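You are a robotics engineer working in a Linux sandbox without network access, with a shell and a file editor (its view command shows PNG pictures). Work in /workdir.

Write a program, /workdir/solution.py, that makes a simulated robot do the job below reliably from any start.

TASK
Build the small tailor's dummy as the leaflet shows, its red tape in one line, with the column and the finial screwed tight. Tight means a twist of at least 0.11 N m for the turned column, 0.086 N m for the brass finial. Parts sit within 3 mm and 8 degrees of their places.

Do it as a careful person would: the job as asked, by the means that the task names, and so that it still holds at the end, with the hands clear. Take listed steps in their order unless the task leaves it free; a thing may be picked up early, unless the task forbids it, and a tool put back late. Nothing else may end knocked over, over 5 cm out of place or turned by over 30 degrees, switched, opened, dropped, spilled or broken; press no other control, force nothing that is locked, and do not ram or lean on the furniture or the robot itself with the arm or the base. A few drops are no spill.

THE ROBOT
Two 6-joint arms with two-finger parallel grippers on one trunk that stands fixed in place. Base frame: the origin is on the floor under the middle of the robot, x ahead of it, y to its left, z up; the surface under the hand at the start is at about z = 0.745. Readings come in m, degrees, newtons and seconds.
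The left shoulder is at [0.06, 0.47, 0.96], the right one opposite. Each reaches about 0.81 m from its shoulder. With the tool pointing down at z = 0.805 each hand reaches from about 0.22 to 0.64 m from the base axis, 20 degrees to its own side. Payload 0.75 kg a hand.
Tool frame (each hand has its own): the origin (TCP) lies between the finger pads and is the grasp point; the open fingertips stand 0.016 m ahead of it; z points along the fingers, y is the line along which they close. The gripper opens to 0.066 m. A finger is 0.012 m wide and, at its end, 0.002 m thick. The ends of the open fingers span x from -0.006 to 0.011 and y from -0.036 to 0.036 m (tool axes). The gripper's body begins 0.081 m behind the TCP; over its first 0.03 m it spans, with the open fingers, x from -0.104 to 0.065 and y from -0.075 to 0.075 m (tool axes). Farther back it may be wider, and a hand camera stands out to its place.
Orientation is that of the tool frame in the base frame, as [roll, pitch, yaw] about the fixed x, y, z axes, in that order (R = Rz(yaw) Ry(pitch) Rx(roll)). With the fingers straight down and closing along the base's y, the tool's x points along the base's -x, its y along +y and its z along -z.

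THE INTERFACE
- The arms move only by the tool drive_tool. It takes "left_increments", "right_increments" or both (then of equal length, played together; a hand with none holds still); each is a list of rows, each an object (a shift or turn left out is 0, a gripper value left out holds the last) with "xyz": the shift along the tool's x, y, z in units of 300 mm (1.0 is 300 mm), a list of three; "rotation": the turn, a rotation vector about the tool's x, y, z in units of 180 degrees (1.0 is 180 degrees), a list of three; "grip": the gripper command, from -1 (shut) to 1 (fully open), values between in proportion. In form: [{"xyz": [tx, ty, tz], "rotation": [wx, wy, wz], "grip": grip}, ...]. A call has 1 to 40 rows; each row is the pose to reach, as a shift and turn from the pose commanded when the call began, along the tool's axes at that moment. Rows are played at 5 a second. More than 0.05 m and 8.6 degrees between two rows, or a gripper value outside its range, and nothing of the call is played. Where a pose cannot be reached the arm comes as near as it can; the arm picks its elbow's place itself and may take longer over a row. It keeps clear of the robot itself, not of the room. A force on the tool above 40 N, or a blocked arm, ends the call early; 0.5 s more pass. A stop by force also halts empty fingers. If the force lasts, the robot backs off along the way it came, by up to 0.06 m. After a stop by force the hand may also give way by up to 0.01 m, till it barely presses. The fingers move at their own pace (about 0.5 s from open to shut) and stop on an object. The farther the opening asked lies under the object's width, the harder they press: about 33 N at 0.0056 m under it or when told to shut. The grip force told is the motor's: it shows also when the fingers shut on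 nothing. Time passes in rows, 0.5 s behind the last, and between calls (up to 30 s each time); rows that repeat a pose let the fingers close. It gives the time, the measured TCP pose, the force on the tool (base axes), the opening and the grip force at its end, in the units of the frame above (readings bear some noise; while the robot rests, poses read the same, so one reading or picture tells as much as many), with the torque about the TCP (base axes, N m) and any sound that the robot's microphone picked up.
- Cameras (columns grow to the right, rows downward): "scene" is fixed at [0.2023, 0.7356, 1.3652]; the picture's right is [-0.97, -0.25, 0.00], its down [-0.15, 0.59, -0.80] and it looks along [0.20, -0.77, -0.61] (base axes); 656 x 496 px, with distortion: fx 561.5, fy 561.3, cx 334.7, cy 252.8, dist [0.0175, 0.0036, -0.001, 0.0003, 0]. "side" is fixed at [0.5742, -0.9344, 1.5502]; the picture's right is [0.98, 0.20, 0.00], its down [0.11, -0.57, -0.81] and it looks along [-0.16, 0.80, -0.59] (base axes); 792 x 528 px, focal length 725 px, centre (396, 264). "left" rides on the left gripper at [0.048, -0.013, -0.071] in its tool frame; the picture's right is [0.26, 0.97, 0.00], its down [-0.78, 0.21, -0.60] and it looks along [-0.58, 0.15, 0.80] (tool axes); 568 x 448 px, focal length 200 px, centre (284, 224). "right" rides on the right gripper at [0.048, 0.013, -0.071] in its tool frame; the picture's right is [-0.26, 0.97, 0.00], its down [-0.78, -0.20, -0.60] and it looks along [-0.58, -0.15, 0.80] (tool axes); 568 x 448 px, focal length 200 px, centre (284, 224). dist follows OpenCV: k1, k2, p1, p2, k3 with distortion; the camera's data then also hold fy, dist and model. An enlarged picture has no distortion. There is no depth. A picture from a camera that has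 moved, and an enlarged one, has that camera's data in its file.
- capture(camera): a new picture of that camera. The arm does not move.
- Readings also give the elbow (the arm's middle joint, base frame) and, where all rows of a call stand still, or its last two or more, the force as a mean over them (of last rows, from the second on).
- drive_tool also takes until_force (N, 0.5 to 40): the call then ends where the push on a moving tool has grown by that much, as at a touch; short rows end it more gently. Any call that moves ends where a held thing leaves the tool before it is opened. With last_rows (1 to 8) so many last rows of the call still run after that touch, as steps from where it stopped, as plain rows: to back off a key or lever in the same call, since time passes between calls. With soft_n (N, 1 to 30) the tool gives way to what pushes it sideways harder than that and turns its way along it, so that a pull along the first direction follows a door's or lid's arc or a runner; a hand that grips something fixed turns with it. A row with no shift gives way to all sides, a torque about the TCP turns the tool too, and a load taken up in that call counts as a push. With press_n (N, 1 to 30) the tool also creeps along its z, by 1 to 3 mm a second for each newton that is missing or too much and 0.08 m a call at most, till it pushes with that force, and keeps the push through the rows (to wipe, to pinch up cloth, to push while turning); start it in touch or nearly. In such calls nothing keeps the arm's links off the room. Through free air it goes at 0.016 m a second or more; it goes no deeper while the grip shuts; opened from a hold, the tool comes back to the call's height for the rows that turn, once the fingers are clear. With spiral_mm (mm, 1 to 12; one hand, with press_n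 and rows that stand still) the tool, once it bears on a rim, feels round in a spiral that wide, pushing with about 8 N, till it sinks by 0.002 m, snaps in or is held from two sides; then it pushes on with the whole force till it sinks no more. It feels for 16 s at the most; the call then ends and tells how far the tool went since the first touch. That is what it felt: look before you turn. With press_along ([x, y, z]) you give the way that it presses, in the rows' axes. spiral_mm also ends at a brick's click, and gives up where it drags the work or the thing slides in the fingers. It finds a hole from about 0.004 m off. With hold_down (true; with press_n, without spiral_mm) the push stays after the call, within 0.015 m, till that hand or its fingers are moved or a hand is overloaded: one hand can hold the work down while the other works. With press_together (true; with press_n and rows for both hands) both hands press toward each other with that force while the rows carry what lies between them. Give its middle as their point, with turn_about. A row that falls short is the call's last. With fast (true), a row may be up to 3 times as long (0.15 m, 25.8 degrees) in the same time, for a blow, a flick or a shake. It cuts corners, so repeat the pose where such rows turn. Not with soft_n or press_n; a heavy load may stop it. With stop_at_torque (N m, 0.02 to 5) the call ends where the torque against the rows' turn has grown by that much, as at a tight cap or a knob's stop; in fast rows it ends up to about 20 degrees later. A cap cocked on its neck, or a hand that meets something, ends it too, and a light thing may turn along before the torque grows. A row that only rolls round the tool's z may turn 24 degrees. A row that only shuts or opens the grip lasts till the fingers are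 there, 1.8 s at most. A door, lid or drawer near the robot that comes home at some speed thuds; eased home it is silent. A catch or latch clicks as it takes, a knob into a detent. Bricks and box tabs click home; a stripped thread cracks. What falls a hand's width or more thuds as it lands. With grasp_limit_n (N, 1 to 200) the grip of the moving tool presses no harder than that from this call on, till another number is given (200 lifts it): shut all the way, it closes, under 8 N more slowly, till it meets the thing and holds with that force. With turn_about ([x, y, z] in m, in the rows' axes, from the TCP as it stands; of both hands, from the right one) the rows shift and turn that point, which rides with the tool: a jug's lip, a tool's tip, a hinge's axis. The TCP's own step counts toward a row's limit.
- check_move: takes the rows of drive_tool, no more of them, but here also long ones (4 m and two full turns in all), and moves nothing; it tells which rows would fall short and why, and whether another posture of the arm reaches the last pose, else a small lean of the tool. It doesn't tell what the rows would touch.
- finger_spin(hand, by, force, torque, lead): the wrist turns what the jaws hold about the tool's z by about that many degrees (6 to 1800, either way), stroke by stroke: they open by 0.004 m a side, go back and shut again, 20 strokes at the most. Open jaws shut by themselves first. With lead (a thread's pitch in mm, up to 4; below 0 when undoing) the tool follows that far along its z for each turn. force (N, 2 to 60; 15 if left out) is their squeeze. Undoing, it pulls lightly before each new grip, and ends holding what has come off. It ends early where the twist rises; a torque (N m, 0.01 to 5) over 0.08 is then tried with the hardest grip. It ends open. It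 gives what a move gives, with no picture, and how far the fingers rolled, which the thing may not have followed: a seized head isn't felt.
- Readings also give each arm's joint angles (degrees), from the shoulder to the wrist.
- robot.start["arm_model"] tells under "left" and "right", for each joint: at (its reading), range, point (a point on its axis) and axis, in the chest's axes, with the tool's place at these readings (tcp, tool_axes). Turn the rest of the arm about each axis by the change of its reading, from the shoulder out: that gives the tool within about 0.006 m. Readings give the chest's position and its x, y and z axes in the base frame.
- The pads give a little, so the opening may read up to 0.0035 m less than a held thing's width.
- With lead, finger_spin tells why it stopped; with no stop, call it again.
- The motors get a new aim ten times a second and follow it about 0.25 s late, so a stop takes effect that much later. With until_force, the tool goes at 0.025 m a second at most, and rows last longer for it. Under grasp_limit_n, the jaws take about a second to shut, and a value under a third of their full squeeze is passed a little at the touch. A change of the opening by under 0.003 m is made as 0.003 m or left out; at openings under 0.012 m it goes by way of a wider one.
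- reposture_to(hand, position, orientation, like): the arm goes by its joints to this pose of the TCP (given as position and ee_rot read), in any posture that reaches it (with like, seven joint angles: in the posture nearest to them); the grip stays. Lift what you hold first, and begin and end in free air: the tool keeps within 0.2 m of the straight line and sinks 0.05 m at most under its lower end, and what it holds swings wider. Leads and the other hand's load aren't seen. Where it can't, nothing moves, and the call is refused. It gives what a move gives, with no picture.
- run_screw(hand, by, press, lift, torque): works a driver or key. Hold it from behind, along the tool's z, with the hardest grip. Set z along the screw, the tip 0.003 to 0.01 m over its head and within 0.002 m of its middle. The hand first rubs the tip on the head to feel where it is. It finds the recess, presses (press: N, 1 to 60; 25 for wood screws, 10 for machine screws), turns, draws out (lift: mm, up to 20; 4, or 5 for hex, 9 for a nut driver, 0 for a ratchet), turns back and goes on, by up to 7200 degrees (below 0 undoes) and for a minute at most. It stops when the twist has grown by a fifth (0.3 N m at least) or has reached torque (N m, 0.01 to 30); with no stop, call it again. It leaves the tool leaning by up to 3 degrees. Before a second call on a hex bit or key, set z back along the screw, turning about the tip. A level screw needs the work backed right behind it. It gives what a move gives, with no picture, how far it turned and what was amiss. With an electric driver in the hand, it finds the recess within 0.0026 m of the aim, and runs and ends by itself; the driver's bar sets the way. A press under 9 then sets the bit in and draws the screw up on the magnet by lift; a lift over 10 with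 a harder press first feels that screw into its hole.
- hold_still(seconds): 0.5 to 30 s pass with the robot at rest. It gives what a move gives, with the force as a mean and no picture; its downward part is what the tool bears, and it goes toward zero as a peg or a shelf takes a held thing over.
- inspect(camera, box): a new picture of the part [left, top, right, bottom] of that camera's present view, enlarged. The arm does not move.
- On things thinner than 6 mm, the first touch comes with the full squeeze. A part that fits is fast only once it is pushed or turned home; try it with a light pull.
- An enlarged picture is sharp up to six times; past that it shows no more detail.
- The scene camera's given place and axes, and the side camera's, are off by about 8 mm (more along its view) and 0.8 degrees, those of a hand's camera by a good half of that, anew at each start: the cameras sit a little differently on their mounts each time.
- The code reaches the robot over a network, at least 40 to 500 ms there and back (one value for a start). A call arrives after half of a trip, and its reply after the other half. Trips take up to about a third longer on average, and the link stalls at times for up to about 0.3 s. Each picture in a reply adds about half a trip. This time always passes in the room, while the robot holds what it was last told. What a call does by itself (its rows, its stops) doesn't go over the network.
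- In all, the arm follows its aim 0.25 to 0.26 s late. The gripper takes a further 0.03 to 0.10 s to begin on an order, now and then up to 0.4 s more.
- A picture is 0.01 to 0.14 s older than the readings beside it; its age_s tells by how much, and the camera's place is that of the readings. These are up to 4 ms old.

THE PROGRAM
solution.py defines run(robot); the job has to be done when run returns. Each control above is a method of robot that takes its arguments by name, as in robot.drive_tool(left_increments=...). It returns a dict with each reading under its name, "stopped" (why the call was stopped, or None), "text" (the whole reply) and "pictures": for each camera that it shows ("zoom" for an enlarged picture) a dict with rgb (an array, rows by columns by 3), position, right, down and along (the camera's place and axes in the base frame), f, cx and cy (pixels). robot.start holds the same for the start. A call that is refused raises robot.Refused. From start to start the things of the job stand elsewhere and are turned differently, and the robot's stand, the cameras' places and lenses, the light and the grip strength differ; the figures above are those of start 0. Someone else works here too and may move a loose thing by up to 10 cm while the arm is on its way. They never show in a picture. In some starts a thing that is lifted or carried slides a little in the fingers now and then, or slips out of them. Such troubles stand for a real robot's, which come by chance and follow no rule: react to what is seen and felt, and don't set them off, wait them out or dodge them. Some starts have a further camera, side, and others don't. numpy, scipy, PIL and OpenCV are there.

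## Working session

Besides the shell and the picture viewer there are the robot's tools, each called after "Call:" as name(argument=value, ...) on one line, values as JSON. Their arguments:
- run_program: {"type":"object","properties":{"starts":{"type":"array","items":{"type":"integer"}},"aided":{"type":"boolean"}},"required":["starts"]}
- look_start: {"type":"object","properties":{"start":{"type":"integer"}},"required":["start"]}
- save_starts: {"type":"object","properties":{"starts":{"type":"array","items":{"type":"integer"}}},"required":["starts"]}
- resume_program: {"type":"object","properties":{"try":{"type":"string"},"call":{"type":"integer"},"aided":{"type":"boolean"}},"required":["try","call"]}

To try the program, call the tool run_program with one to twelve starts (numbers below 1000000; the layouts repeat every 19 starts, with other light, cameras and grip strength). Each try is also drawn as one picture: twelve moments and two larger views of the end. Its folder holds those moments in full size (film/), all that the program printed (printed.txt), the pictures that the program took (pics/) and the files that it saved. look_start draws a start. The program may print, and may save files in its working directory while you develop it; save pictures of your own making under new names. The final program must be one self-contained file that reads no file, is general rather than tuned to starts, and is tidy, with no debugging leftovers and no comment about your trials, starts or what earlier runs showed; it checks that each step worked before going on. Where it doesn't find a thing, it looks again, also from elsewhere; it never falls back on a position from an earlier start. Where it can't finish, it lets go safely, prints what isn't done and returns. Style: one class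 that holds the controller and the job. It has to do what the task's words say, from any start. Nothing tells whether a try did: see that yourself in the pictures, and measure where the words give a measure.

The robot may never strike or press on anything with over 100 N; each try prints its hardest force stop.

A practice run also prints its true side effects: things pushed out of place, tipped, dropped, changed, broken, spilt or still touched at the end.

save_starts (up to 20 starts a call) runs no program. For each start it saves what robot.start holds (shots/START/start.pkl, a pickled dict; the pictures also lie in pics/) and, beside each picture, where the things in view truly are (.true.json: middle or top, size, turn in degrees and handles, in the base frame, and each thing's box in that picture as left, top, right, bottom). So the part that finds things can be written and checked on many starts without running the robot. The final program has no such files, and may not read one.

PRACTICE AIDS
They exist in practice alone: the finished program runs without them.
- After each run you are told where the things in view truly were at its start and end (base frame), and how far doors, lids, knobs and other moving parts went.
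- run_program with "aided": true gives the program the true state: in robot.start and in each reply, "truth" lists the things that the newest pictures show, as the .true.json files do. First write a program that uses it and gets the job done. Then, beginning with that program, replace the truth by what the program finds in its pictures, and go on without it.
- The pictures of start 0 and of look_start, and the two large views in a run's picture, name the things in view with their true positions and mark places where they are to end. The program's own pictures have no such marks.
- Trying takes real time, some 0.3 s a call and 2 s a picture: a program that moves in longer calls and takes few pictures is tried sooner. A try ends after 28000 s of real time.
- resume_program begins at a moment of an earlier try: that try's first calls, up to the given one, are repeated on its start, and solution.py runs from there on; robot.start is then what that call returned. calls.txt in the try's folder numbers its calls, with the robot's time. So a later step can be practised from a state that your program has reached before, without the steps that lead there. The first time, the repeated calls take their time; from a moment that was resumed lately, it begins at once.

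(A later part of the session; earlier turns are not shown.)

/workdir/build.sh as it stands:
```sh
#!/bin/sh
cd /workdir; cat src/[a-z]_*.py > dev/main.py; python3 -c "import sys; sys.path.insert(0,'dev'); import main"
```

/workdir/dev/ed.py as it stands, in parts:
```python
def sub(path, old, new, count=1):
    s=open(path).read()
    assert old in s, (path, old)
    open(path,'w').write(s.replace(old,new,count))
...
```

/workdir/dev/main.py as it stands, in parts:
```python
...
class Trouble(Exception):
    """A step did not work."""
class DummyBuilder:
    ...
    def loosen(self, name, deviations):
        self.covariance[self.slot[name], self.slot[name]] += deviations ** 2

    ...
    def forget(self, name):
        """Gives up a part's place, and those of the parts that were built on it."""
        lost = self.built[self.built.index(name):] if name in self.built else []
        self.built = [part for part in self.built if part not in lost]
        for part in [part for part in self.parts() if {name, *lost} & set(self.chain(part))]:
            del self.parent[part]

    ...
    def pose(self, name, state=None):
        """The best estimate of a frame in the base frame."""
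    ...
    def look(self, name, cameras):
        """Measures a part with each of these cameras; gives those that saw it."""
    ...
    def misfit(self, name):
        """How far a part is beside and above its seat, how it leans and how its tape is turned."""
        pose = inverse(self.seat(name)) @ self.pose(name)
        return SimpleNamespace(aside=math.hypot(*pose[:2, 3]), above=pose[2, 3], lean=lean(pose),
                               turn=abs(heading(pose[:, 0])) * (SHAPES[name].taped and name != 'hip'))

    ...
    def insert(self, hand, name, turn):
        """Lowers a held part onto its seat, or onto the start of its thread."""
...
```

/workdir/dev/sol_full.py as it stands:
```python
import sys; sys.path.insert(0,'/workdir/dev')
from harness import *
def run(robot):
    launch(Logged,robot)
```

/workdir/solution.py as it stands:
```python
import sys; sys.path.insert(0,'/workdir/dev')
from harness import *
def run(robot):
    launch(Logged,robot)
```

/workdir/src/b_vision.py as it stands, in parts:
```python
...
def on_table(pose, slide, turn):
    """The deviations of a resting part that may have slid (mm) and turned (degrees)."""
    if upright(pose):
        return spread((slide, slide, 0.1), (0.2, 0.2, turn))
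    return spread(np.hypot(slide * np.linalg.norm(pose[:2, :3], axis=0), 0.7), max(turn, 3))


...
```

```bash
cd /workdir; cat src/d_motion.py src/e_travel.py src/e_tsearch.py
```

```text
    # ---- moving

    def joints_for(self, hand, tool):
        """The joint readings at which the tool truly has this pose."""
        errors = self.state[self.slot[hand + ' arm']]
        flex = from_vector(self.state[self.slot[hand]])
        return solve_arm(hand, shift(*-errors[6:]) @ tool @ inverse(flex)) - errors[:6]

    def true_arm(self, hand, joints, gap):
        errors = self.state[self.slot[hand + ' arm']]
        tool, centres, radii = arm_spheres(hand, joints + errors[:6], gap)
        return shift(*errors[6:]) @ tool, centres + errors[6:], radii

    def lag(self, hand, joints, direction):
        back, forth = self.extra_lag[hand]
        return (joint_lag(hand, joints, direction)
                + (back * (1 - direction) + forth * (1 + direction)) / 2)

    def reposture(self, hand, joints):
        """Goes to a posture close by, by the joints; that also makes the command known again."""
        joints = joints - self.lag(hand, joints, 0)
        command = forward(hand, joints)
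        angles = Rotation.from_matrix(command[:3, :3]).as_euler('xyz', degrees=True)
        try:
            self.call('reposture_to', hand=hand, position=command[:3, 3].tolist(),
                      orientation=angles.tolist(), like=np.insert(joints / DEG, 2, 0).tolist())
            self.command[hand] = command
        except Trouble:
            if self.command[hand] is None:
                raise

    def play(self, hand, commands, **options):
        """Drives through commanded poses; gives the reason if that was stopped."""
        commands = list(commands)
        while commands:
            rows = []
            for command in commands[:40]:
                way = between(self.command[hand], command) / np.repeat([0.3, math.pi], 3)
                if np.linalg.norm(way[:3]) > 1 or np.linalg.norm(way[3:]) > 0.9:
                    break
                rows.append({'xyz': way[:3].tolist(), 'rotation': way[3:].tolist()})
            reply = self.call('drive_tool', **{hand + '_increments': rows}, **options)
            stopped = reply['stopped'] or ('out of reach' in reply['text'] and 'out of reach')
            self.command[hand], commands = commands[len(rows) - 1], commands[len(rows):]
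            if stopped:
                self.command[hand] = forward(hand, self.joints[hand] - self.lag(hand, self.joints[hand], 0))
                return stopped
        return None

    def follow(self, hand, path, speed, **options):
        """Moves along joint values, smoothly and with sag and friction allowed for."""
        start = self.joints[hand]
        path = np.array([start, *path])
        path = np.concatenate([np.linspace(a, b, 8, endpoint=False) for a, b in zip(path, path[1:])]
                              + [path[-1:]])
        tools = [forward(hand, joints) for joints in path]
        ways = np.array([between(a, b) for a, b in zip(tools, tools[1:])])
        times = np.cumsum([0, *np.maximum(np.linalg.norm(ways[:, :3], axis=1) / speed,
                                          np.linalg.norm(ways[:, 3:], axis=1) / min(5 * speed, 0.55))])
        count = math.ceil(times[-1] * 5) + 2
        pace = np.minimum(np.minimum(np.arange(count), np.arange(count)[::-1]) + 1, 3)
        moments = np.cumsum(pace) / pace.sum() * times[-1]
        commands, anchor, direction = [], start.copy(), np.zeros(6)
        for joints in np.column_stack([np.interp(moments, times, column) for column in path.T]):
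            moving = abs(joints - anchor) > 0.04 * DEG
            direction[moving], anchor[moving] = np.sign(joints - anchor)[moving], joints[moving]
            commands.append(forward(hand, joints - self.lag(hand, joints, direction)))
        stopped = self.play(hand, commands, **options)
        return stopped, direction

    def move_joints(self, hand, path, speed):
        """Follows a path through free air and learns from where the joints come to rest."""
        stopped, direction = self.follow(hand, path, speed)
        if stopped:
            raise Trouble(f'the {hand} arm was stopped: {stopped}')
        miss = np.clip(self.joints[hand] - path[-1], -DEG, DEG)
        for j in np.nonzero(direction)[0]:
            self.extra_lag[hand][int(direction[j] > 0), j] += 0.6 * miss[j]

    def straight_path(self, hand, tool):
        start = self.pose(hand)
        way = between(start, tool)
        count = math.ceil(np.linalg.norm(way[:3]) / 0.015 + np.linalg.norm(way[3:]) / 0.1 + 0.01)
        return [self.joints_for(hand, start @ from_vector(way * (i + 1) / count)) for i in range(count)]

    def move(self, hand, tool, speed=0.06):
        self.move_joints(hand, self.straight_path(hand, tool), speed)

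    def creep(self, hand, *tools, speed=0.012):
        """Moves through poses that something may keep the tool from reaching."""
        path = self.straight_path(hand, tools[0]) + [self.joints_for(hand, tool) for tool in tools[1:]]
        stopped, _ = self.follow(hand, path, speed)
        if stopped:
            raise Trouble(f'the {hand} arm was stopped: {stopped}')

    def settle(self, hand, tool, tolerance=0.7 * MM):
        """Brings the tool to a pose that is close by, as exactly as the joints allow."""
        for _ in range(6):
            if np.linalg.norm((self.pose(hand) - tool)[:3, 3] * [1, 1, 0.7]) < tolerance:
                return
            self.move(hand, tool, 0.03)

    def grip(self, hand, gap, force=200):
        rows = [{'grip': float(np.clip(2 * gap / FULL_GAP - 1, -1, 1))}] * 3
        self.call('drive_tool', **{hand + '_increments': rows}, grasp_limit_n=force)

    # ---- keeping clear

    def carrier(self, name):
        """The hand that a part moves with, if any."""
        root = self.chain(name)[-1]
        return root if root in SIDE else None

    def surroundings(self, hand, ignore=(), extra=()):
        """What a hand has to keep clear of, and the points of what it carries."""
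        clouds, load = [self.leaflet, *extra], [np.zeros((0, 3))]
        for name in self.parts():
            points = apply(self.pose(name), self.cloud[name])
            if name in ignore:
                continue
            if self.carrier(name) == hand:
                load.append(apply(inverse(self.pose(hand)), points[::4]))
            else:
                clouds.append(points)
        other = OTHER[hand]
        return SimpleNamespace(tree=cKDTree(np.vstack(clouds)), load=np.vstack(load),
                               other=self.true_arm(other, self.joints[other], self.gap(other))[1:])

    def clearance(self, hand, joints, gap, around, other_arm=True):
        """The least distance of an arm and its load from the things around."""
        tool, centres, radii = self.true_arm(hand, joints, gap)
        body = radii > 0.02
        least = (centres[body, 2] - radii[body]).min() - TABLE_Z
        least = min(least, (robot_distance(hand, centres) - radii)[:-ARM_BALLS].min())
        centres = np.vstack([centres, apply(tool, around.load)])
        radii = np.append(radii, np.zeros(len(around.load)))
        least = min(least, (around.tree.query(centres, distance_upper_bound=0.1)[0] - radii).min())
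        if other_arm:
            apart = np.linalg.norm(centres[:, None] - around.other[0], axis=2)
            least = min(least, (apart - radii[:, None] - around.other[1]).min() - 0.015)
        return least

    def raised(self, hand, joints, height, radius):
        """The posture lifted to a height, and drawn in to a radius or as far as reach demands."""
        tool = forward(hand, joints)
        tool[2, 3] = max(tool[2, 3], height)
        outward = unit(np.append(tool[:2, 3] - SHOULDER[hand][:2], 0))
        tool[:3, 3] -= outward * max(outward @ (tool[:3, 3] - SHOULDER[hand]) - radius, 0)
        for _ in range(30):
            joints = solve_arm(hand, tool)
            if in_range(joints):
                return joints
            tool[:3, 3] -= outward * 0.01
        return None

    def route(self, hand, goal):
        """A low but clear path to a posture, or None."""
        around, gap, start = self.surroundings(hand), self.gap(hand), self.joints[hand]
        ends = [self.clearance(hand, joints, gap, around) for joints in (start, goal)]
        floor = min(forward(hand, joints)[2, 3] for joints in (start, goal)) - 5 * MM

        def clear(a, b):
            for joints in np.linspace(a, b, int(abs(b - a)[:5].max() / 0.04 + abs(b - a)[5] / 0.2) + 2):
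                need = min(0.02, *(end - 2 * MM + 0.03 * abs(joints - posture).max()
                                   for end, posture in zip(ends, (start, goal))))
                if self.clearance(hand, joints, gap, around) < need or forward(hand, joints)[2, 3] < floor:
                    return False
            return True

        heights = np.roll(np.arange(0.81, 1.21, 0.03), 0 if len(around.load) else -2)
        for radius, height in itertools.product((1, 0.36, 0.26), heights):
            path = [self.raised(hand, joints, height, radius) for joints in (start, goal)] + [goal]
            if all(joints is not None for joints in path) and all(map(clear, [start, *path], path)):
                return path
        return None

    def travel(self, hand, goal):
        """Goes to a posture by a clear path."""
        if not in_range(goal):
            raise Trouble(f'the {hand} arm cannot reach where it should')
        start = self.joints[hand].copy()
        if abs(start[4]) < WRIST_BEND / 2:
            start[3:] = goal[3], math.copysign(WRIST_BEND, goal[4]), start[5] + start[3] - goal[3]
        self.reposture(hand, start)
        path = self.route(hand, goal)
        if path is None:
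            raise Trouble(f'no clear way for the {hand} arm')
        self.move_joints(hand, path, 0.14)

    def go(self, hand, tool):
        self.travel(hand, self.joints_for(hand, tool))

    def park(self, hand):
        goal = solve_arm(hand, frame(DOWN, SHOULDER[hand] + [0.27, 0.02 * SIDE[hand], 0.02]))
        if abs(goal - self.joints[hand]).max() > 0.1:
            self.travel(hand, goal)

    def watch(self, hand, points, distance=0.22, slope=36 * DEG, way=None):
        """Points a hand's camera at some points, if possible along a heading; tells if it could."""
        points, around = np.array(points), self.surroundings(hand)
        target = points.mean(0)
        turns = np.linspace(-1.6, 1.6, 9) if way is None else np.linspace(-0.8, 0.8, 5)
        way = heading(target - SHOULDER[hand]) if way is None else way
        options = itertools.product(turns, (0, 0.25, 0.5), (0, 0.25, -0.2, -0.4), (0.15, 0.55, 0.9))
        for turn, farther, steeper, aside in sorted(options, key=lambda o: np.abs(o) @ [1, 1.5, 2, 0.6]):
            sight = rot_z(way + turn) @ rot_y(slope + steeper)
            eye = target - sight[:, 0] * distance * (1 + farther)
            axes = sight @ rot_y(-math.pi / 2) @ DOWN @ rot_x(0.14 * SIDE[hand]) @ rot_y(aside)
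            tool = frame(axes, eye - axes @ self.offset[hand + ' camera'][:3, 3])
            joints = self.joints_for(hand, tool)
            if (in_range(joints) and apply(tool, [0, 0, -WRIST_TO_TCP])[0] > 0
                    and not behind_balls(points, eye, *around.other).any()
                    and self.clearance(hand, joints, FULL_GAP, around) > 0.03
                    and self.route(hand, joints) is not None):
                self.travel(hand, joints)
                self.grip(hand, FULL_GAP)
                return True
        return False

    # ---- finding the parts

    def missing(self):
        return [name for name in SHAPES if name not in self.parent]

    def loose_parts(self):
        return [name for name in self.parts() if name not in self.built and not self.carrier(name)]

    def find(self, view, name, lying):
        """Searches a whole picture for a part, on the table or on the dummy."""
        places = TABLE
        for other in self.parts():
            if self.parent[other] is None:
                centre = apply(self.pose(other), middle(other))
                apart = np.linalg.norm(places[:, :2] - centre[:2], axis=1)
                places = places[apart > SHAPES[other].rings[:, 2].max() + 5 * MM]
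        poses = sightings(view, self.pose(view.eye), name, lying, places, self.hider(view.eye))
        if self.built and name == ORDER[len(self.built)] and not lying:
            poses += [self.seat(name) @ shift(z=height) for height in (0, self.headroom(name))]
        for pose in poses:
            close = self.close_up(view.camera, apply(pose, self.cloud[name]), 8 * MM)
            if close is not None and self.recognise(close, name, pose):
                self.look(name, [camera for camera in self.fixed_cameras if camera != view.camera])
                return

    def recognise(self, view, name, pose):
        """Takes a part into the filter if a close look shows it near a pose, either way round."""
        def match(pose):
            raised = pose[2, 3] > TABLE_Z + 0.02 and upright(pose)
            self.attach(name, None, pose, spread(4, 5) if raised else on_table(pose, 25, 8))
            fit = self.fit(view, name, 6 * MM) if self.in_sight(view.camera, name) > 0.7 else None
            return 0 if fit is None else fit.count

        oval = SHAPES[name].tenon is not None
        if SHAPES[name].taped:
            self.tape[name] = np.zeros(2 if oval else 72)
        if oval:
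            pose = max(pose, pose @ frame(rot_z(math.pi)), key=match)
        if match(pose) and self.measure(view, name, 6 * MM, share=0.65):
            return True
        self.forget(name)
        return False

    def search(self, cameras, fallen=False):
        """Looks for the missing parts; only the column lies, unless parts may have fallen."""
        for camera in cameras:
            view = self.view(camera) if self.missing() else None
            for unusual in (False, True) if fallen else (False,):
                for name in sorted(self.missing(), key=extent, reverse=True):
                    lying = (name == 'column') != unusual
                    if name in LYING_HOLDS or not lying:
                        self.find(view, name, lying)

    def survey(self):
        """Gauges the hands and their cameras, and finds the parts and the leaflet."""
        stands = np.array([frame(rot_z(turn), (x, y, TABLE_Z)) for x, y, turn in itertools.product(
            np.arange(0.5, 0.72, 0.005), np.arange(-0.1, 0.45, 0.01), np.arange(-0.3, 0.31, 0.04))])
        votes = np.zeros(len(stands))
        for hand in SIDE:
            self.reposture(hand, self.joints[hand])
            for gap in (0.02, FULL_GAP):
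                self.grip(hand, gap)
                self.look_at_fingers(hand)
        self.search(self.fixed_cameras)
        for hand, x, y in SURVEY:
            self.park(OTHER[hand])
            self.watch(hand, [(x, y, TABLE_Z)], 0.32, 60 * DEG)
            nearest = sorted(self.parts(), key=lambda name: math.dist(self.pose(name)[:2, 3], (x, y)))
            for name in nearest[:4]:
                self.look(name, [hand])
            self.search([hand, *self.fixed_cameras])
            for camera in (hand, 'scene'):
                view = self.view(camera)
                votes += leaflet_votes(view, self.pose(view.eye), stands)
        self.leaflet, self.surveyed = apply(stands[np.argmax(votes)], BOARD), True

    def keep_track(self):
        """Checks that the loose parts are where they were, and finds those that are not."""
        view = self.view('scene')
        for name in self.loose_parts():
            if (self.in_sight('scene', name) > 0.9
                    and likeness(view, self.pose(view.eye), name, self.pose(name), np.zeros((1, 3))) < 0.2
                    and not self.look(name, self.fixed_cameras)):
                self.forget(name)
        self.search([*self.fixed_cameras, *SIDE], fallen=True)

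    def hunt(self, name):
        """Goes round the table with the hands' cameras until a part is found."""
        for (distance, slope), (hand, x, y) in itertools.product([(0.32, 60), (0.26, 42)], SURVEY):
            if name in self.parts():
                return
            self.park(OTHER[hand])
            self.watch(hand, [(x, y, TABLE_Z)], distance, slope * DEG)
            self.search([hand, *self.fixed_cameras], fallen=True)
        if name in self.missing():
            raise Trouble(f'the {name} is nowhere to be seen')

    def look_for_tape(self, name):
        """Looks at a part from more sides until it is clear where its tape is."""
        start = heading(self.pose(name)[:, 1])
        turns = (0, 2.1, -2.1, 1, -1, math.pi) if SHAPES[name].tenon is None else (0, math.pi)
        for turn, hand in itertools.product(turns, SIDE):
            if self.tape_known(name):
                return
            self.park(OTHER[hand])
            if self.watch(hand, [apply(self.pose(name), middle(name))], 0.2, way=start + turn):
                self.look(name, [hand, *self.fixed_cameras])
```

```bash
cd /workdir; cat src/f_plan.py src/g_handle.py
```

```text
    # ---- planning

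    def ease(self, hand, tool, gap, around):
        """How well a hand can go straight in to a pose: None if not at all, else up to 1."""
        postures = []
        for pose in (tool, tool @ shift(z=-BACK_OFF), shift(z=LIFT) @ tool):
            postures.append(self.joints_for(hand, pose))
            if not in_range(postures[-1]):
                return None
        postures = np.array(postures)
        room = min(self.clearance(hand, joints, gap, around, other_arm=False) for joints in postures)
        slack = np.minimum(postures - JOINT_RANGE[0], JOINT_RANGE[1] - postures).min()
        bend = abs(postures[:, 4]).min() - WRIST_BEND
        if room < 3 * MM or min(slack, bend) < 0.03 or np.ptp(postures, axis=0).max() > 0.6:
            return None
        return min(room / 0.02, slack / 0.25, bend / 0.2, 1) - 0.08 * abs(postures[0, [3, 5]]).sum()

    def good_grasps(self, name, around, hands=SIDE, tilts=TILTS):
        """The grasps of a part that these hands can make, the best first."""
        pose, good = self.pose(name), []
        for hand in hands:
            for grasp in grasps(name, pose, tilts):
                ease = self.ease(hand, pose @ grasp.tool, grasp.opening, around)
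                if ease is not None:
                    crosswise = grasp.width > (HOLDS[name][2] if upright(pose) else 20) * MM + MM
                    grasp.hand, grasp.rating = hand, ease - abs(grasp.tilt) / 50 - 0.3 * crosswise
                    good.append(grasp)
        return sorted(good, key=lambda grasp: -grasp.rating)

    def seat(self, name):
        """Where a part belongs; the dummy faces the robot, one shoulder toward the helping arm."""
        if name == 'foot':
            return frame(position=[*self.site, TABLE_Z])
        base, height = SEATS[name]
        below = self.pose(base) if base in self.built else self.seat(base)
        yaw = heading(below[:, 0] if SHAPES[base].taped else SHOULDER[HELPER] - below[:3, 3])
        return frame(rot_z(yaw), apply(below, [0, 0, height * MM]))

    def in_its_turn(self, name):
        """The surroundings as they will be when a part's turn has come."""
        before = ORDER[:ORDER.index(name)]
        dummy = [apply(self.seat(part), self.cloud[part]) for part in before]
        return self.surroundings(BUILDER, ignore=[*before, name], extra=dummy)

    def set_downs(self, hand, name, tool, place, standing=True):
        """Poses for a held part at a place, with the hand coming from its own side."""
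        pose = np.eye(4)
        if not standing:
            pose = shift(*-apply(self.pose(name), middle(name))[:2], -TABLE_Z) @ self.pose(name)
        axes = (pose @ tool)[:3, :3]
        if axes[2, 2] > -0.45:
            return []
        pointing = -pose[:3, 2] if not standing else axes[:, 2] if axes[2, 2] > -0.98 else -axes[:, 0]
        outward = heading(place - SHOULDER[hand]) - heading(pointing)
        return [frame(rot_z(outward + turn), place) @ pose
                for turn in (0, 0.45, -0.45, 0.9, -0.9, 1.5, -1.5, 2.2, -2.2)]

    def plan_fit(self, name):
        """A grasp with which a hand can take a part to its seat, and its turn there; or None."""
        if not upright(self.pose(name)) or not self.tape_known(name):
            return None
        around, seat, plans = self.in_its_turn(name), self.seat(name), []
        choice = ([BUILDER], [0]) if name in THREADS else (SIDE, TILTS[:-2])
        for grasp in self.good_grasps(name, around, *choice):
            if plans and grasp.rating < max(plan[0] for plan in plans) - 1:
                break
            poses = [seat] if SHAPES[name].taped else self.set_downs(grasp.hand, name, grasp.tool, seat[:3, 3])
            for pose in poses:
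                ease = self.ease(grasp.hand, pose @ grasp.tool, grasp.opening, around)
                if ease is not None:
                    stroke = self.joints_for(grasp.hand, pose @ grasp.tool)[5] * (name in THREADS)
                    plans.append((grasp.rating + ease + 0.25 * stroke, grasp, inverse(seat) @ pose))
        return max(plans, key=lambda plan: plan[0])[1:] if plans else None

    def is_handy(self, name, pose, around):
        """Whether the building hand can take a part from straight above."""
        return any((self.ease(BUILDER, pose @ grasp.tool, grasp.opening, around) or 0) > 0.1
                   for grasp in grasps(name, pose, [0]))

    def lane_distance(self, points, site):
        """How far points are from the foot on its way to a site."""
        start = self.pose('foot')[:2, 3]
        lane = np.linspace(start, site, 30)
        return cKDTree(lane).query(points[:, :2])[0] - SHAPES['foot'].radius

    def in_the_lane(self, site):
        return [name for name in self.loose_parts() if name != 'foot' and self.lane_distance(
            apply(self.pose(name), self.cloud[name][::3]), site).min() < 0.012]

    def free_spots(self, name, radius):
        """Places on the table with room for a part, the roomiest and handiest first."""
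        spots = np.mgrid[0.25:0.53:0.02, -0.3:0.61:0.02, TABLE_Z:1].reshape(3, -1).T
        around = self.surroundings(BUILDER, ignore=[name]).tree.data
        room = cKDTree(around[around[:, 2] < TABLE_Z + 0.11, :2]).query(spots[:, :2])[0]
        room = np.minimum(room, self.lane_distance(spots, self.site)) - radius
        reach = np.linalg.norm((spots - SHOULDER[BUILDER])[:, :2], axis=1)
        cost = (np.maximum(abs(reach - 0.41) - 0.09, 0) + 2 * np.maximum(0.04 - room, 0)
                + 0.15 * np.linalg.norm(spots - self.pose(name)[:3, 3], axis=1))
        return [spots[i] for i in np.argsort(cost) if room[i] > 0.016 and reach[i] > 0.27]

    def can_be_stood_up(self, name, pose, around):
        """Whether a hand can take a lying part from its top end."""
        return any((self.ease(hand, pose @ grasp.tool, grasp.opening, around) or 0) > 0.1
                   for grasp in grasps(name, pose, TILTS) if grasp.tool[2, 2] < -0.45 for hand in SIDE)

    def plan_relay(self, name):
        """A grasp and a place that make a part handy, or else bring it nearer or turn it; or None."""
        pose, options = self.pose(name), {}
        around, later = self.surroundings(BUILDER, ignore=[name]), self.in_its_turn(name)
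        for grasp in self.good_grasps(name, around):
            options.setdefault((grasp.hand, *np.round(grasp.tool[2, [0, 2]], 1)), grasp)
        reach = math.dist(pose[:2, 3], SHOULDER[BUILDER][:2]) if upright(pose) else math.inf
        aims = [(True, lambda place: self.is_handy(name, place, later)),
                (True, lambda place: math.dist(place[:2, 3], SHOULDER[BUILDER][:2]) < reach - 0.05),
                (upright(pose), lambda place: upright(pose) or self.can_be_stood_up(name, place, around)),
                (upright(pose), lambda place: True)]
        for standing, suits in aims:
            for spot in self.free_spots(name, SHAPES[name].radius if standing else extent(name)):
                for grasp in options.values() if not standing or suits(shift(*spot)) else ():
                    for place in self.set_downs(grasp.hand, name, grasp.tool, spot, standing):
                        ease = self.ease(grasp.hand, place @ grasp.tool, grasp.opening, around)
                        if (ease or 0) > 0.1 and suits(place):
                            return grasp, place
        return None

    @staticmethod
    def suits(site, margin):
        """Whether the builder reaches over a dummy at this site, and the helper up to it."""
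        return (site[0] > 0.25 + margin and math.dist(site, SHOULDER[BUILDER][:2]) < 0.47 - margin
                and math.dist(site, SHOULDER[HELPER][:2]) < 0.765 - margin)

    def choose_site(self):
        here = self.pose('foot')[:2, 3]
        if self.suits(here, 0):
            return here
        sites = [site for site in np.mgrid[0.2:0.5:0.01, 0:0.3:0.01].reshape(2, -1).T if self.suits(site, 0.02)]
        return min(sites, key=lambda site: math.dist(site, here) + 0.15 * len(self.in_the_lane(site)))

    def plan_slide(self):
        """A grasp of the foot's stud and how far it can slide the foot toward its site; or None."""
        pose, around = self.pose('foot'), self.surroundings(BUILDER, ignore=['foot'])
        for share, grasp in itertools.product((1, 0.6, 0.3), self.good_grasps('foot', around)):
            way = (self.site - pose[:2, 3]) * share
            tools = [shift(*way * part) @ pose @ grasp.tool for part in np.linspace(0, 1, 5)]
            postures = [self.joints_for(grasp.hand, tool) for tool in tools]
            if np.ptp(postures, axis=0).max() < 1.2 and all(
                    self.ease(grasp.hand, tool, grasp.opening, around) is not None for tool in tools):
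                return grasp, way
        return None

    # ---- handling parts

    def tool_for(self, name, pose):
        """The tool pose that gives a held part this pose."""
        return pose @ inverse(self.pose(name)) @ self.pose(self.parent[name])

    def confirm(self, name, cameras):
        """Measures a resting part; one that is no longer there has to be found anew."""
        for slack in (1, 5):
            self.loosen(name, on_table(self.pose(name), slack, slack))
            if self.look(name, cameras):
                return
        self.forget(name)
        raise Trouble(f'the {name} is not where it was')

    def check_hold(self, hand, name, cameras):
        """Measures a held part, which may have slid in the fingers."""
        for slack, witnesses in ((1, 2), (3, 1), (6, 1)):
            self.loosen(name, spread(slack, 2 * slack))
            if self.gap(hand) > 2 * MM and len(self.look(name, cameras)) >= witnesses:
                return
        raise Trouble(f'the {name} has slipped')

    def take_hold(self, name, grasp):
        hand = grasp.hand
        self.park(OTHER[hand])
        self.grip(hand, grasp.opening)
        self.go(hand, self.pose(name) @ grasp.tool @ shift(z=-BACK_OFF))
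        self.confirm(name, [hand, *self.fixed_cameras])
        self.move(hand, self.pose(name) @ grasp.tool @ shift(z=-0.02))
        self.confirm(name, [hand, *self.fixed_cameras])
        self.settle(hand, self.pose(name) @ grasp.tool, MM)
        self.grip(hand, 0)
        if not -5 * MM < self.gap(hand) - grasp.width < 3 * MM:
            raise Trouble(f'the fingers did not close on the {name} as they should')
        self.hand_over(name, hand, spread(0.7, 1.5))
        self.taken_from = None

    def pick(self, name, grasp):
        self.take_hold(name, grasp)
        self.taken_from = self.pose(name)
        self.move(grasp.hand, shift(z=LIFT) @ self.pose(grasp.hand), 0.04)
        self.check_hold(grasp.hand, name, [grasp.hand, *self.fixed_cameras])

    def let_go(self, hand):
        """Opens the fingers and draws them back."""
        self.grip(hand, self.gap(hand) + 0.018)
        self.move(hand, self.pose(hand) @ shift(z=-BACK_OFF))

    def put(self, hand, name, place):
        self.go(hand, self.tool_for(name, shift(z=LIFT) @ place))
        with contextlib.suppress(Trouble):
            self.check_hold(hand, name, [hand, *self.fixed_cameras])
        self.move(hand, self.tool_for(name, shift(z=0.006) @ place))
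        self.creep(hand, self.tool_for(name, shift(z=-0.001) @ place))
        self.attach(name, None, place, on_table(place, 1.5, 2))
        self.let_go(hand)
        self.confirm(name, [hand, *self.fixed_cameras])

    def relay(self, name):
        """Moves a part to a better place on the table; tells if there was a way."""
        plan = self.plan_relay(name)
        if plan is not None:
            grasp, place = plan
            self.pick(name, grasp)
            self.put(grasp.hand, name, place)
        return plan is not None

    def prepare(self, name):
        """Gets a part to where it can be fitted from; gives the plan for that, or None."""
        for _ in range(5):
            self.hunt(name)
            self.look_for_tape(name)
            plan = self.plan_fit(name)
            if plan is not None or not self.relay(name):
                return plan
            self.keep_track()
        return None

    def place_foot(self):
        """Slides the foot, which is too heavy to lift, to where both arms can work on the dummy."""
        self.hunt('foot')
        self.site = self.choose_site()
        for _ in range(12):
            if self.suits(self.pose('foot')[:2, 3], 0):
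                self.built = ['foot']
                return
            obstacles = self.in_the_lane(self.site)
            if obstacles:
                if not any(map(self.relay, obstacles)):
                    break
            else:
                plan = self.plan_slide()
                if plan is None:
                    break
                self.slide_foot(*plan)
            self.keep_track()
            self.hunt('foot')
        raise Trouble('the foot cannot be brought within reach of both arms')

    def slide_foot(self, grasp, way):
        hand = grasp.hand
        self.take_hold('foot', grasp)
        self.creep(hand, shift(*way + 0.005 * unit(way), 0.003) @ self.pose(hand), speed=0.04)
        self.creep(hand, self.pose(hand))
        pose = frame(position=[*self.pose('foot')[:2, 3], TABLE_Z])
        self.attach('foot', None, pose, on_table(pose, 3, 1))
        self.let_go(hand)
        self.confirm('foot', [hand, *self.fixed_cameras])
```

```bash
cd /workdir; cat src/h_build.py; cat dev/harness.py; cat lg.sh
```

```text
    # ---- building

    def headroom(self, name):
        """How far above its seat a part clears the dummy's top."""
        return max(self.pose(part)[2, 3] + SHAPES[part].height for part in self.built) - self.seat(name)[2, 3]

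    def misfit(self, name):
        """How far a part is beside and above its seat, how it leans and how its tape is turned."""
        pose = inverse(self.seat(name)) @ self.pose(name)
        return SimpleNamespace(aside=math.hypot(*pose[:2, 3]), above=pose[2, 3], lean=lean(pose),
                               turn=abs(heading(pose[:, 0])) * (SHAPES[name].taped and name != 'hip'))

    def is_seated(self, name):
        misfit = self.misfit(name)
        return max(misfit.aside, misfit.above) < 2.8 * MM and max(misfit.lean, misfit.turn) < 6 * DEG

    def mount(self, name, above, deviations):
        """Lets a part's frame ride on the dummy's axis, at a height above its seat."""
        base, height = SEATS[name]
        yaw = heading((inverse(self.pose(base)) @ self.pose(name))[:, 0])
        self.attach(name, base, frame(rot_z(yaw), (0, 0, height * MM + above)), deviations)

    def look_at_top(self, name, cameras):
        """Measures the parts that a part is to sit on, which the work may have moved a little."""
        self.loosen('foot', on_table(self.pose('foot'), 0.7, 0))
        if 'hip' in self.built:
            self.loosen('hip', spread(0.1, (0.3, 0.3, 2)))
        tops = sorted({SEATS[name][0], self.built[-1]})
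        for slack in (0, 4):
            self.loosen('foot', on_table(self.pose('foot'), slack, 0))
            if [camera for part in tops for camera in self.look(part, cameras)]:
                return
        raise Trouble(f'the {self.built[-1]} is not where it was')

    def insert(self, hand, name, turn):
        """Lowers a held part onto its seat, or onto the start of its thread."""
        cameras = [hand, OTHER[hand], *self.fixed_cameras]
        clear, rest = self.headroom(name), THREADS[name].lead_in if name in THREADS else 0

        def over_seat(height, x=0.0, y=0.0, yaw=0.0):
            return self.tool_for(name, self.seat(name) @ frame(rot_z(yaw), (x, y, height)) @ turn)

        def press(height, enough):
            """Heads for a height, and stirs the part a little if it catches above another."""
            self.creep(hand, over_seat(height))
            for radius in (0.8 * MM, 1.6 * MM):
                if self.misfit(name).above > enough:
                    stir = [over_seat(height - MM, radius * math.cos(2 * angle),
                                      radius * math.sin(2 * angle), 1.5 * DEG * math.sin(angle))
                            for angle in np.linspace(0, 2 * math.pi, 17)]
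                    self.creep(hand, *stir, over_seat(height), speed=0.005)
            return self.misfit(name).above < enough + MM

        self.go(hand, over_seat(clear + 0.02))
        self.watch(OTHER[hand], [self.seat(name)[:3, 3], apply(self.pose(name), middle(name))])
        for _ in range(3):
            self.look_at_top(name, cameras)
            self.check_hold(hand, name, cameras)
            self.move(hand, over_seat(clear + 0.007), 0.03)
            self.check_hold(hand, name, cameras)
            self.settle(hand, over_seat(clear + 0.005), 0.5 * MM)
            self.creep(hand, over_seat(clear + 0.001))
            if name in THREADS:
                press(rest - 0.003, (clear + rest) / 2)
                self.loosen(name, spread(0.7, 1.5))
                self.look(name, cameras[1:])
                misfit = self.misfit(name)
                if max(misfit.above - rest, misfit.aside) < 1.5 * MM:
                    return
            elif press(clear - 0.007, clear - 0.004) and press(-0.003, 0.002):
                return
            rise = clear + 0.008 - self.misfit(name).above
            self.creep(hand, shift(z=rise) @ self.pose(hand), speed=0.03)
        raise Trouble(f'the {name} does not go on')

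    def roll(self, hand, angle, sink):
        """Turns the tool clockwise about its own axis and lets it sink meanwhile."""
        count = math.ceil(abs(angle) / (8 * DEG))
        stopped = self.play(hand, [self.command[hand] @ frame(rot_z(angle * part), (0, 0, sink * part))
                                   for part in np.linspace(0, 1, count + 1)[1:]])
        if stopped:
            raise Trouble(f'the {hand} wrist was stopped: {stopped}')

    def twist(self, hand, readings):
        """The torque against a clockwise turn of the tool, as a mean of fresh readings."""
        torques = [self.reply[hand + '_ft_torque']]
        torques += [self.call('hold_still', seconds=0.5)[hand + '_ft_torque'] for _ in range(readings - 1)]
        return -np.mean(torques, 0) @ self.offset[hand][:3, 2]

    def regrip(self, name):
        """Winds the open hand back and takes the screwed part again."""
        for _ in range(2):
            tools = [self.pose(name) @ grasp.tool for grasp in grasps(name, self.pose(name), [0])]
            tool = min(tools, key=lambda tool: abs(self.joints_for(BUILDER, tool)[5] - 145 * DEG))
            if abs(self.joints_for(BUILDER, tool)[5] - self.joints[BUILDER][5]) > 1:
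                self.move_joints(BUILDER, [self.joints_for(BUILDER, tool)], 0.11)
                self.loosen(name, spread(0.7, 0.2))
                self.look(name, [BUILDER, *self.fixed_cameras])
        self.settle(BUILDER, tool, 0.6 * MM)
        self.grip(BUILDER, 0)
        if abs(self.gap(BUILDER) - HOLDS[name][2] * MM) > 3 * MM:
            self.forget(name)
            raise Trouble(f'the {name} has come off its thread')

    def steady(self):
        """Takes hold of the shoulder block, as the body would else turn with the finial."""
        def tool(short):
            pose = self.pose('shoulder')
            way = pose[:3, 0] * np.sign(pose[:3, 0] @ (pose[:3, 3] - SHOULDER[HELPER]))
            axes = rot_z(heading(way)) @ rot_y(-math.pi / 2) @ DOWN
            return frame(axes, apply(pose, [0, 0, 0.018])) @ shift(z=-0.005 - short)

        self.grip(HELPER, FULL_GAP)
        self.go(HELPER, tool(0.1))
        self.loosen('hip', spread(0.1, (0.3, 0.3, 3)))
        for short in (0.06, 0):
            for name in ('shoulder', 'chest'):
                self.look(name, [HELPER, *self.fixed_cameras])
            self.move(HELPER, tool(short), 0.04)
        self.settle(HELPER, tool(0))
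        self.grip(HELPER, 0, force=15)
        if not 0.034 < self.gap(HELPER) < 0.056:
            raise Trouble('the helping hand has no hold of the body')
        self.loosen('hip', spread(0.2, (0.7, 0.7, 2)))

    def stroke(self, name, idle):
        """Turns a part as far as the wrist goes; tells if the twist got well over tight."""
        thread, start, step = THREADS[name], self.joints[BUILDER][5], 16 * DEG
        height = np.clip(self.misfit(name).above, 0, thread.lead_in)
        while self.joints[BUILDER][5] > -145 * DEG:
            self.roll(BUILDER, step, thread.pitch * step / (2 * math.pi))
            idle.append(self.twist(BUILDER, 1))
            rise = idle[-1] - np.median(idle)
            if rise > 0.04:
                rise = self.twist(BUILDER, 4) - np.median(idle)
            if rise > 1.3 * thread.tight + 0.015:
                return True
            step = (4 if rise > 0.04 else 16) * DEG
        sunk = thread.pitch * (start - self.joints[BUILDER][5]) / (2 * math.pi)
        self.mount(name, max(height - sunk, 0), spread((0.2, 0.2, 0.5), 0.3))
        return False

    def screw(self, name, begun):
        """Screws a held part tight and lets go of it."""
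        idle = [0.05, 0.05]
        self.taken_from = None
        for count in range(14):
            if (count or not begun) and self.stroke(name, idle):
                break
            if self.carrier(name):
                self.hand_over(name, SEATS[name][0], spread(0.5, 0.5))
            self.grip(BUILDER, HOLDS[name][2] * MM + 0.016)
            if name == 'finial' and count == 0:
                self.steady()
            self.regrip(name)
        else:
            raise Trouble(f'the {name} does not get tight')
        if name == 'finial':
            self.roll(BUILDER, -NECK_PLAY, 0)

    def verify(self, name):
        """Measures a part that was fitted; tells if it sits right."""
        cameras = [*SIDE, *self.fixed_cameras]
        self.look_at_top(name, cameras)
        for slack in (1, 4, 8):
            self.loosen(name, spread(slack, 1.5 * slack))
            if self.look(name, cameras):
                return self.is_seated(name)
        self.forget(name)
        raise Trouble(f'the {name} did not stay on')

    def add(self, name):
        """Fits the next part, or goes on from where an earlier attempt has left it."""
        self.hunt(name)
        begun = self.misfit(name).aside < 4 * MM
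        if name in THREADS or not begun or not self.verify(name):
            plan = self.plan_fit(name) if begun else self.prepare(name)
            if plan is None:
                raise Trouble(f'no hand can fit the {name} from where it is')
            grasp, turn = plan
            if name in THREADS and begun:
                self.take_hold(name, grasp)
            else:
                self.pick(name, grasp)
                self.insert(grasp.hand, name, turn)
            if name in THREADS:
                self.screw(name, begun)
            self.mount(name, 0, spread(1, 1))
            self.let_go(grasp.hand)
            if name == 'finial':
                self.grip(HELPER, FULL_GAP)
                self.move(HELPER, self.pose(HELPER) @ shift(z=-0.1))
            if not self.verify(name):
                raise Trouble(f'the {name} does not sit right')
        self.mount(name, 0, spread((0.35, 0.35, 0.2), (0.2, 0.2, 1)))
        self.built.append(name)

    def build(self):
        if not self.surveyed:
            self.survey()
        self.keep_track()
        if not self.built:
            self.place_foot()
        if len(self.built) == 1:
            for name in ORDER[1:]:
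                self.prepare(name)
        for name in ORDER[len(self.built):]:
            self.keep_track()
            self.add(name)

    def put_back(self, hand):
        """Returns a part that a hand still carries to where it came from."""
        for name in [name for name in self.parts() if self.parent[name] == hand]:
            if self.gap(hand) < 2 * MM:
                self.forget(name)
            elif self.taken_from is None:
                self.hand_over(name, None, spread(2, 2))
            else:
                self.creep(hand, shift(z=LIFT) @ self.pose(hand), speed=0.03)
                self.put(hand, name, self.taken_from)

    def withdraw(self, hand):
        """Opens a hand that is near something and draws it back."""
        for name in [name for name in self.parts() if self.parent[name] == hand]:
            self.forget(name)
        for _ in range(2):
            room = self.clearance(hand, self.joints[hand], self.gap(hand), self.surroundings(hand), False)
            if room < 0.012 or self.pose(hand)[2, 3] < TABLE_Z + 0.07:
                self.let_go(hand)

    def clear_hands(self):
        """Empties both hands and takes them out of the way, as far as that can be done."""
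        steps = (self.put_back, self.put_back, self.withdraw, self.park, self.park)
        for step, hand in itertools.product(steps, SIDE):
            with contextlib.suppress(Trouble):
                step(hand)

    def run(self):
        troubles = []
        while len(self.built) < len(ORDER):
            try:
                self.build()
            except Trouble as trouble:
                print(f'Trouble: {trouble}.')
                troubles.append(str(trouble))
            self.clear_hands()
            if troubles and (len(troubles) > 15 or troubles.count(troubles[-1]) > 3):
                break
        left = ORDER[len(self.built):]
        print('Not fitted: ' + ', '.join(left) + '.' if left else 'The dummy is built.')


def run(robot):
    DummyBuilder(robot).run()
"""Dev helpers: truth comparison, picture overlays."""
import pickle, time, traceback, os
from main import *
import main
np.set_printoptions(precision=2,suppress=True,linewidth=170)
NAMES={'dummy foot':'foot','brass collar':'collar','hip block':'hip','waist block':'waist','chest block':'chest','shoulder block':'shoulder','neck block':'neck','neck disc':'disc','turned column':'column','brass finial':'finial'}
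AXIS={'hip':-1.0,'waist':-0.5,'chest':2.6,'shoulder':2.0}
def truepose(t):
    n=NAMES[t['name']]
    R=rot_z(t['yaw']*DEG)
    if n=='column' and t['tilt']>45: R=R@rot_y(t['tilt']*DEG)
    return frame(R,np.array(t['centre'])-R[:,2]*SHAPES[n].height/2+R[:,1]*AXIS.get(n,0)*MM)
class Spy:
    def __init__(s,robot):
        s.r=robot; s.start=robot.start; s.Refused=robot.Refused; s.truth={}; s.other={}; s.n=0; s.age={}; s.take(robot.start); s.texts=[]; s.log=lambda *a:None
    def take(s,r):
        for t in r.get('truth') or []:
            if t['name'] in NAMES: s.truth[NAMES[t['name']]]=t; s.age[NAMES[t['name']]]=s.n
            else: s.other[t['name']]=t
    def __getattr__(s,n):
        f=getattr(s.r,n)
        def g(**k):
            try: r=f(**k)
            except s.Refused as e: s.n+=1; s.log('REFUSED',n,e); raise
            s.n+=1; s.take(r); s.texts.append((s.n,n,{a:(b if 'increments' not in a else len(b)) for a,b in k.items()},r.get('text')))
            if r.get('stopped'): s.log('STOPPED',r['stopped'])
            for l in (r.get('text') or '').split('\n'):
                if 'sound' in l.lower() or 'thud' in l or 'crack' in l: s.log('SOUND',l)
            return r
        return g
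def mm(v): return np.round(np.r_[v[:3]/MM,v[3:]/DEG],1)
def short(v): return '('+','.join('%g'%x for x in v)+')'
class Dev(DummyBuilder):
    verbose=False; keep=False
    def __init__(s,robot):
        s.shots=0; s.file=None
        super().__init__(Spy(robot))
        s.robot.log=s.note
    def note(s,*a):
        if s.file is None: s.file=open('log.txt','w')
        print('[%d t%.0f]'%(s.robot.n,s.reply['t']),*a,file=s.file,flush=True)
    def say(s,*a): print('[%d t%.0f]'%(s.robot.n,s.reply['t']),*a); s.note(*a)
    def seed(s,name):
        s.attach(name,None,truepose(s.robot.truth[name]),spread((1,1,.1),(.2,.2,3)) if name!='column' or s.robot.truth[name]['tilt']<45 else spread((.3,1,1),(3,1,1)))
    def err(s,name):
        t=s.robot.truth.get(name)
        if t is None or name not in s.parent: return None
        P=s.pose(name); c=apply(P,middle(name)-[0,AXIS.get(name,0)*MM,0])
        return np.round(np.r_[(c-t['centre'])/MM,wrap(heading(P[:,0])-t['yaw']*DEG)/DEG if SHAPES[name].taped and t['tilt']<45 else wrap(heading(P[:,2])-t['yaw']*DEG)/DEG if t['tilt']>45 else 0,lean(P)/DEG-t['tilt']],1)
    def es(s,name):
        e=s.err(name); return name+(short(e) if e is not None else '?')
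    def tr(s,name):
        t=s.robot.truth.get(name); return '%s %s yaw %s tilt %s'%(name,t['centre'],t['yaw'],t['tilt']) if t else name+'?'
    def fit(s,view,name,within=None):
        f=super().fit(view,name,within); s.shots+=1
        s.note('     fit %d %s %s'%(s.shots,view.camera,name),None if f is None else 'n %d share %.2f sur %.1f'%(f.count,f.share,f.surprise),s.es(name) if name in SHAPES else '')
        bad=f is None or f.count<22 or f.share<(0.65 if within else .55) or f.surprise>30
        if s.keep or bad:
            im=np.clip(view.image,0,255).astype(np.uint8).copy()
            if f is not None:
                for u,g in zip(f.pixels,f.good): cv2.circle(im,(int(round(u[0])),int(round(u[1]))),1,(0,255,255) if g else (255,0,255),-1)
            os.makedirs('o',exist_ok=True); cv2.imwrite('o/%03d_%s_%s.jpg'%(s.shots,view.camera,name),im[...,::-1])
        return f
    def finish(s):
        open('texts.txt','w').write('\n'.join('%s %s %s\n%s'%t for t in s.robot.texts))
class Logged(Dev):
    def job(s): s.run()
    def find(s,view,name,lying):
        super().find(view,name,lying)
        if name in s.parent:
            e=s.err(name); s.note('found',view.camera,s.es(name),'lying' if lying else '')
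            if e is not None and np.abs(e[:3]).max()>25: s.say('FALSE FIND',view.camera,s.es(name))
    def survey(s):
        super().survey()
        t=s.robot.other.get('leaflet'); c=s.leaflet[:43].mean(0); d=s.leaflet[42]-s.leaflet[0]
        le='' if t is None else short(np.round(np.r_[(c-apply(frame(rot_z((t['yaw']+90)*DEG),[*t['centre'][:2],TABLE_Z]),[-.0965,0,0]))[:2]/MM,heading(d)/DEG-t['yaw']-180]))
        s.note('survey',*[s.es(n)+('' if s.tape_known(n) else '*') for n in SHAPES])
        odd=[s.es(n)+('' if s.tape_known(n) else '*') for n in SHAPES if n not in s.parent or not s.tape_known(n) or s.err(n) is not None and (np.abs(s.err(n)[:3]).max()>4 or abs(s.err(n)[3])>6)]
        s.say('survey',*odd,'leaflet',le,'cpu %.0f'%time.process_time())
    def forget(s,name):
        if traceback.extract_stack(limit=2)[0].name!='recognise': s.say('forget',s.es(name),traceback.extract_stack(limit=2)[0].name)
        super().forget(name)
    def watch(s,h,*a,**k):
        r=super().watch(h,*a,**k); s.note('watch',h,r); return r
    def take_hold(s,n,g):
        s.note('take',g.hand,g.tilt,s.es(n),s.tr(n)); super().take_hold(n,g); s.note('held gap %.1f'%(s.gap(g.hand)/MM),s.es(n),s.tr(n))
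    def check_hold(s,h,n,c):
        a=inverse(s.pose(h))@s.pose(n); e=s.es(n)
        try: super().check_hold(h,n,c)
        finally: s.note('check_hold',e,'->',s.es(n),'moved',short(mm(between(a,inverse(s.pose(h))@s.pose(n)))),'gap %.1f'%(s.gap(h)/MM))
    def put(s,h,n,P):
        s.note('put',n,P[:3,3]); super().put(h,n,P); s.note('put done',s.es(n),s.tr(n))
    def slide_foot(s,g,w): super().slide_foot(g,w); s.note('slid',s.es('foot'),s.tr('foot'))
    def misfit(s,n):
        m=super().misfit(n); s.note('misfit',n,'aside %.1f above %.1f lean %.1f turn %.1f'%(m.aside/MM,m.above/MM,m.lean/DEG,m.turn/DEG),s.es(n),s.tr(n),[s.reply[h+'_ft_force'] for h in SIDE if s.carrier(n)==h]); return m
    def creep(s,h,*t,**k):
        a=(s.pose(h)-t[-1])[:3,3]/MM; super().creep(h,*t,**k); s.note('creep',h,len(t),short(np.round(a,1)),'->',short(np.round((s.pose(h)-t[-1])[:3,3]/MM,1)),s.reply[h+'_ft_force'])
    def twist(s,h,r):
        t=super().twist(h,r); s.note('   twist',r,'%.3f'%t,'q6 %.0f'%(s.joints[h][5]/DEG)); return t
    def regrip(s,n): super().regrip(n); s.note('regrip',s.es(n),s.tr(n),s.tr('shoulder' if n=='finial' else 'foot'))
    def add(s,n):
        s.note('ADD',n); super().add(n); s.note('added',s.es(n),s.tr(n))
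    def build(s):
        try: super().build()
        except Trouble as e:
            s.say('recover',repr(e),' < '.join('%s:%d'%(f.name,f.lineno) for f in traceback.extract_tb(e.__traceback__)[::-1][:5] if 'main' in f.filename)); s.troubles=getattr(s,'troubles',0)+1
            if s.troubles>s.patience: raise RuntimeError('enough')
            raise
    patience=4
    def finish(s):
        super().finish(); s.say('end cpu %.0f'%time.process_time(),' '.join('%s %.0f'%(n[:3],s.robot.truth[n]['yaw']) for n in ('hip','waist','chest','shoulder','neck') if n in s.robot.truth))
def launch(cls,robot):
    b=cls(robot)
    try: b.job()
    except Exception as e: b.say('EXC',repr(e),' < '.join('%s:%d'%(f.name,f.lineno) for f in traceback.extract_tb(e.__traceback__)[::-1][:7]))
    finally: b.finish()
#!/bin/sh
# lg.sh RUN [pattern] : log without fits and twists
d=$(ls -d /workdir/runs/$1* | tail -1); grep -v -e ' fit ' -e ' twist ' $d/log.txt | cut -c1-${2:-200}
```

```bash
cd /workdir; cat dev/ed.py; cat > /tmp/e1.py <<'EOF'
import sys; sys.path.insert(0,'/workdir/dev')
from ed import *
sub(H,'''        height = np.clip(self.misfit(name).above, 0, thread.lead_in)
        while''','''        height, rises = np.clip(self.misfit(name).above, 0, thread.lead_in), [0] * 3
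        while''')
sub(H,'''            if rise > 1.3 * thread.tight + 0.015:
                return True
''','''            rises.append(rise)
            if rise > 1.5 * thread.tight + 0.015 or np.mean(rises[-4:]) > 1.3 * thread.tight:
                return True
''')
sub(H,'''                return
        raise Trouble(f'the {self.built[-1]} is not where it was')
''','''                return
        top = self.built[-1]
        if top == 'foot':
            self.forget(top)
        else:
            self.loosen('foot', on_table(self.pose('foot'), 30, 0))
            self.look('foot', self.fixed_cameras)
        raise Trouble(f'the {top} is not where it was')
''')
EOF
python3 /tmp/e1.py && ./build.sh && cp dev/sol_full.py solution.py; nproc
```

```text
def sub(path, old, new, count=1):
    s=open(path).read()
    assert old in s, (path, old)
    open(path,'w').write(s.replace(old,new,count))
def cut(path, start, end, new):
    s=open(path).read()
    i=s.index(start); j=s.index(end,i) if end else len(s)
    open(path,'w').write(s[:i]+new+s[j:])
import glob
A,B,C,D,E,S,F,G,H=sorted(glob.glob('/workdir/src/[a-z]_*.py'))
2
```

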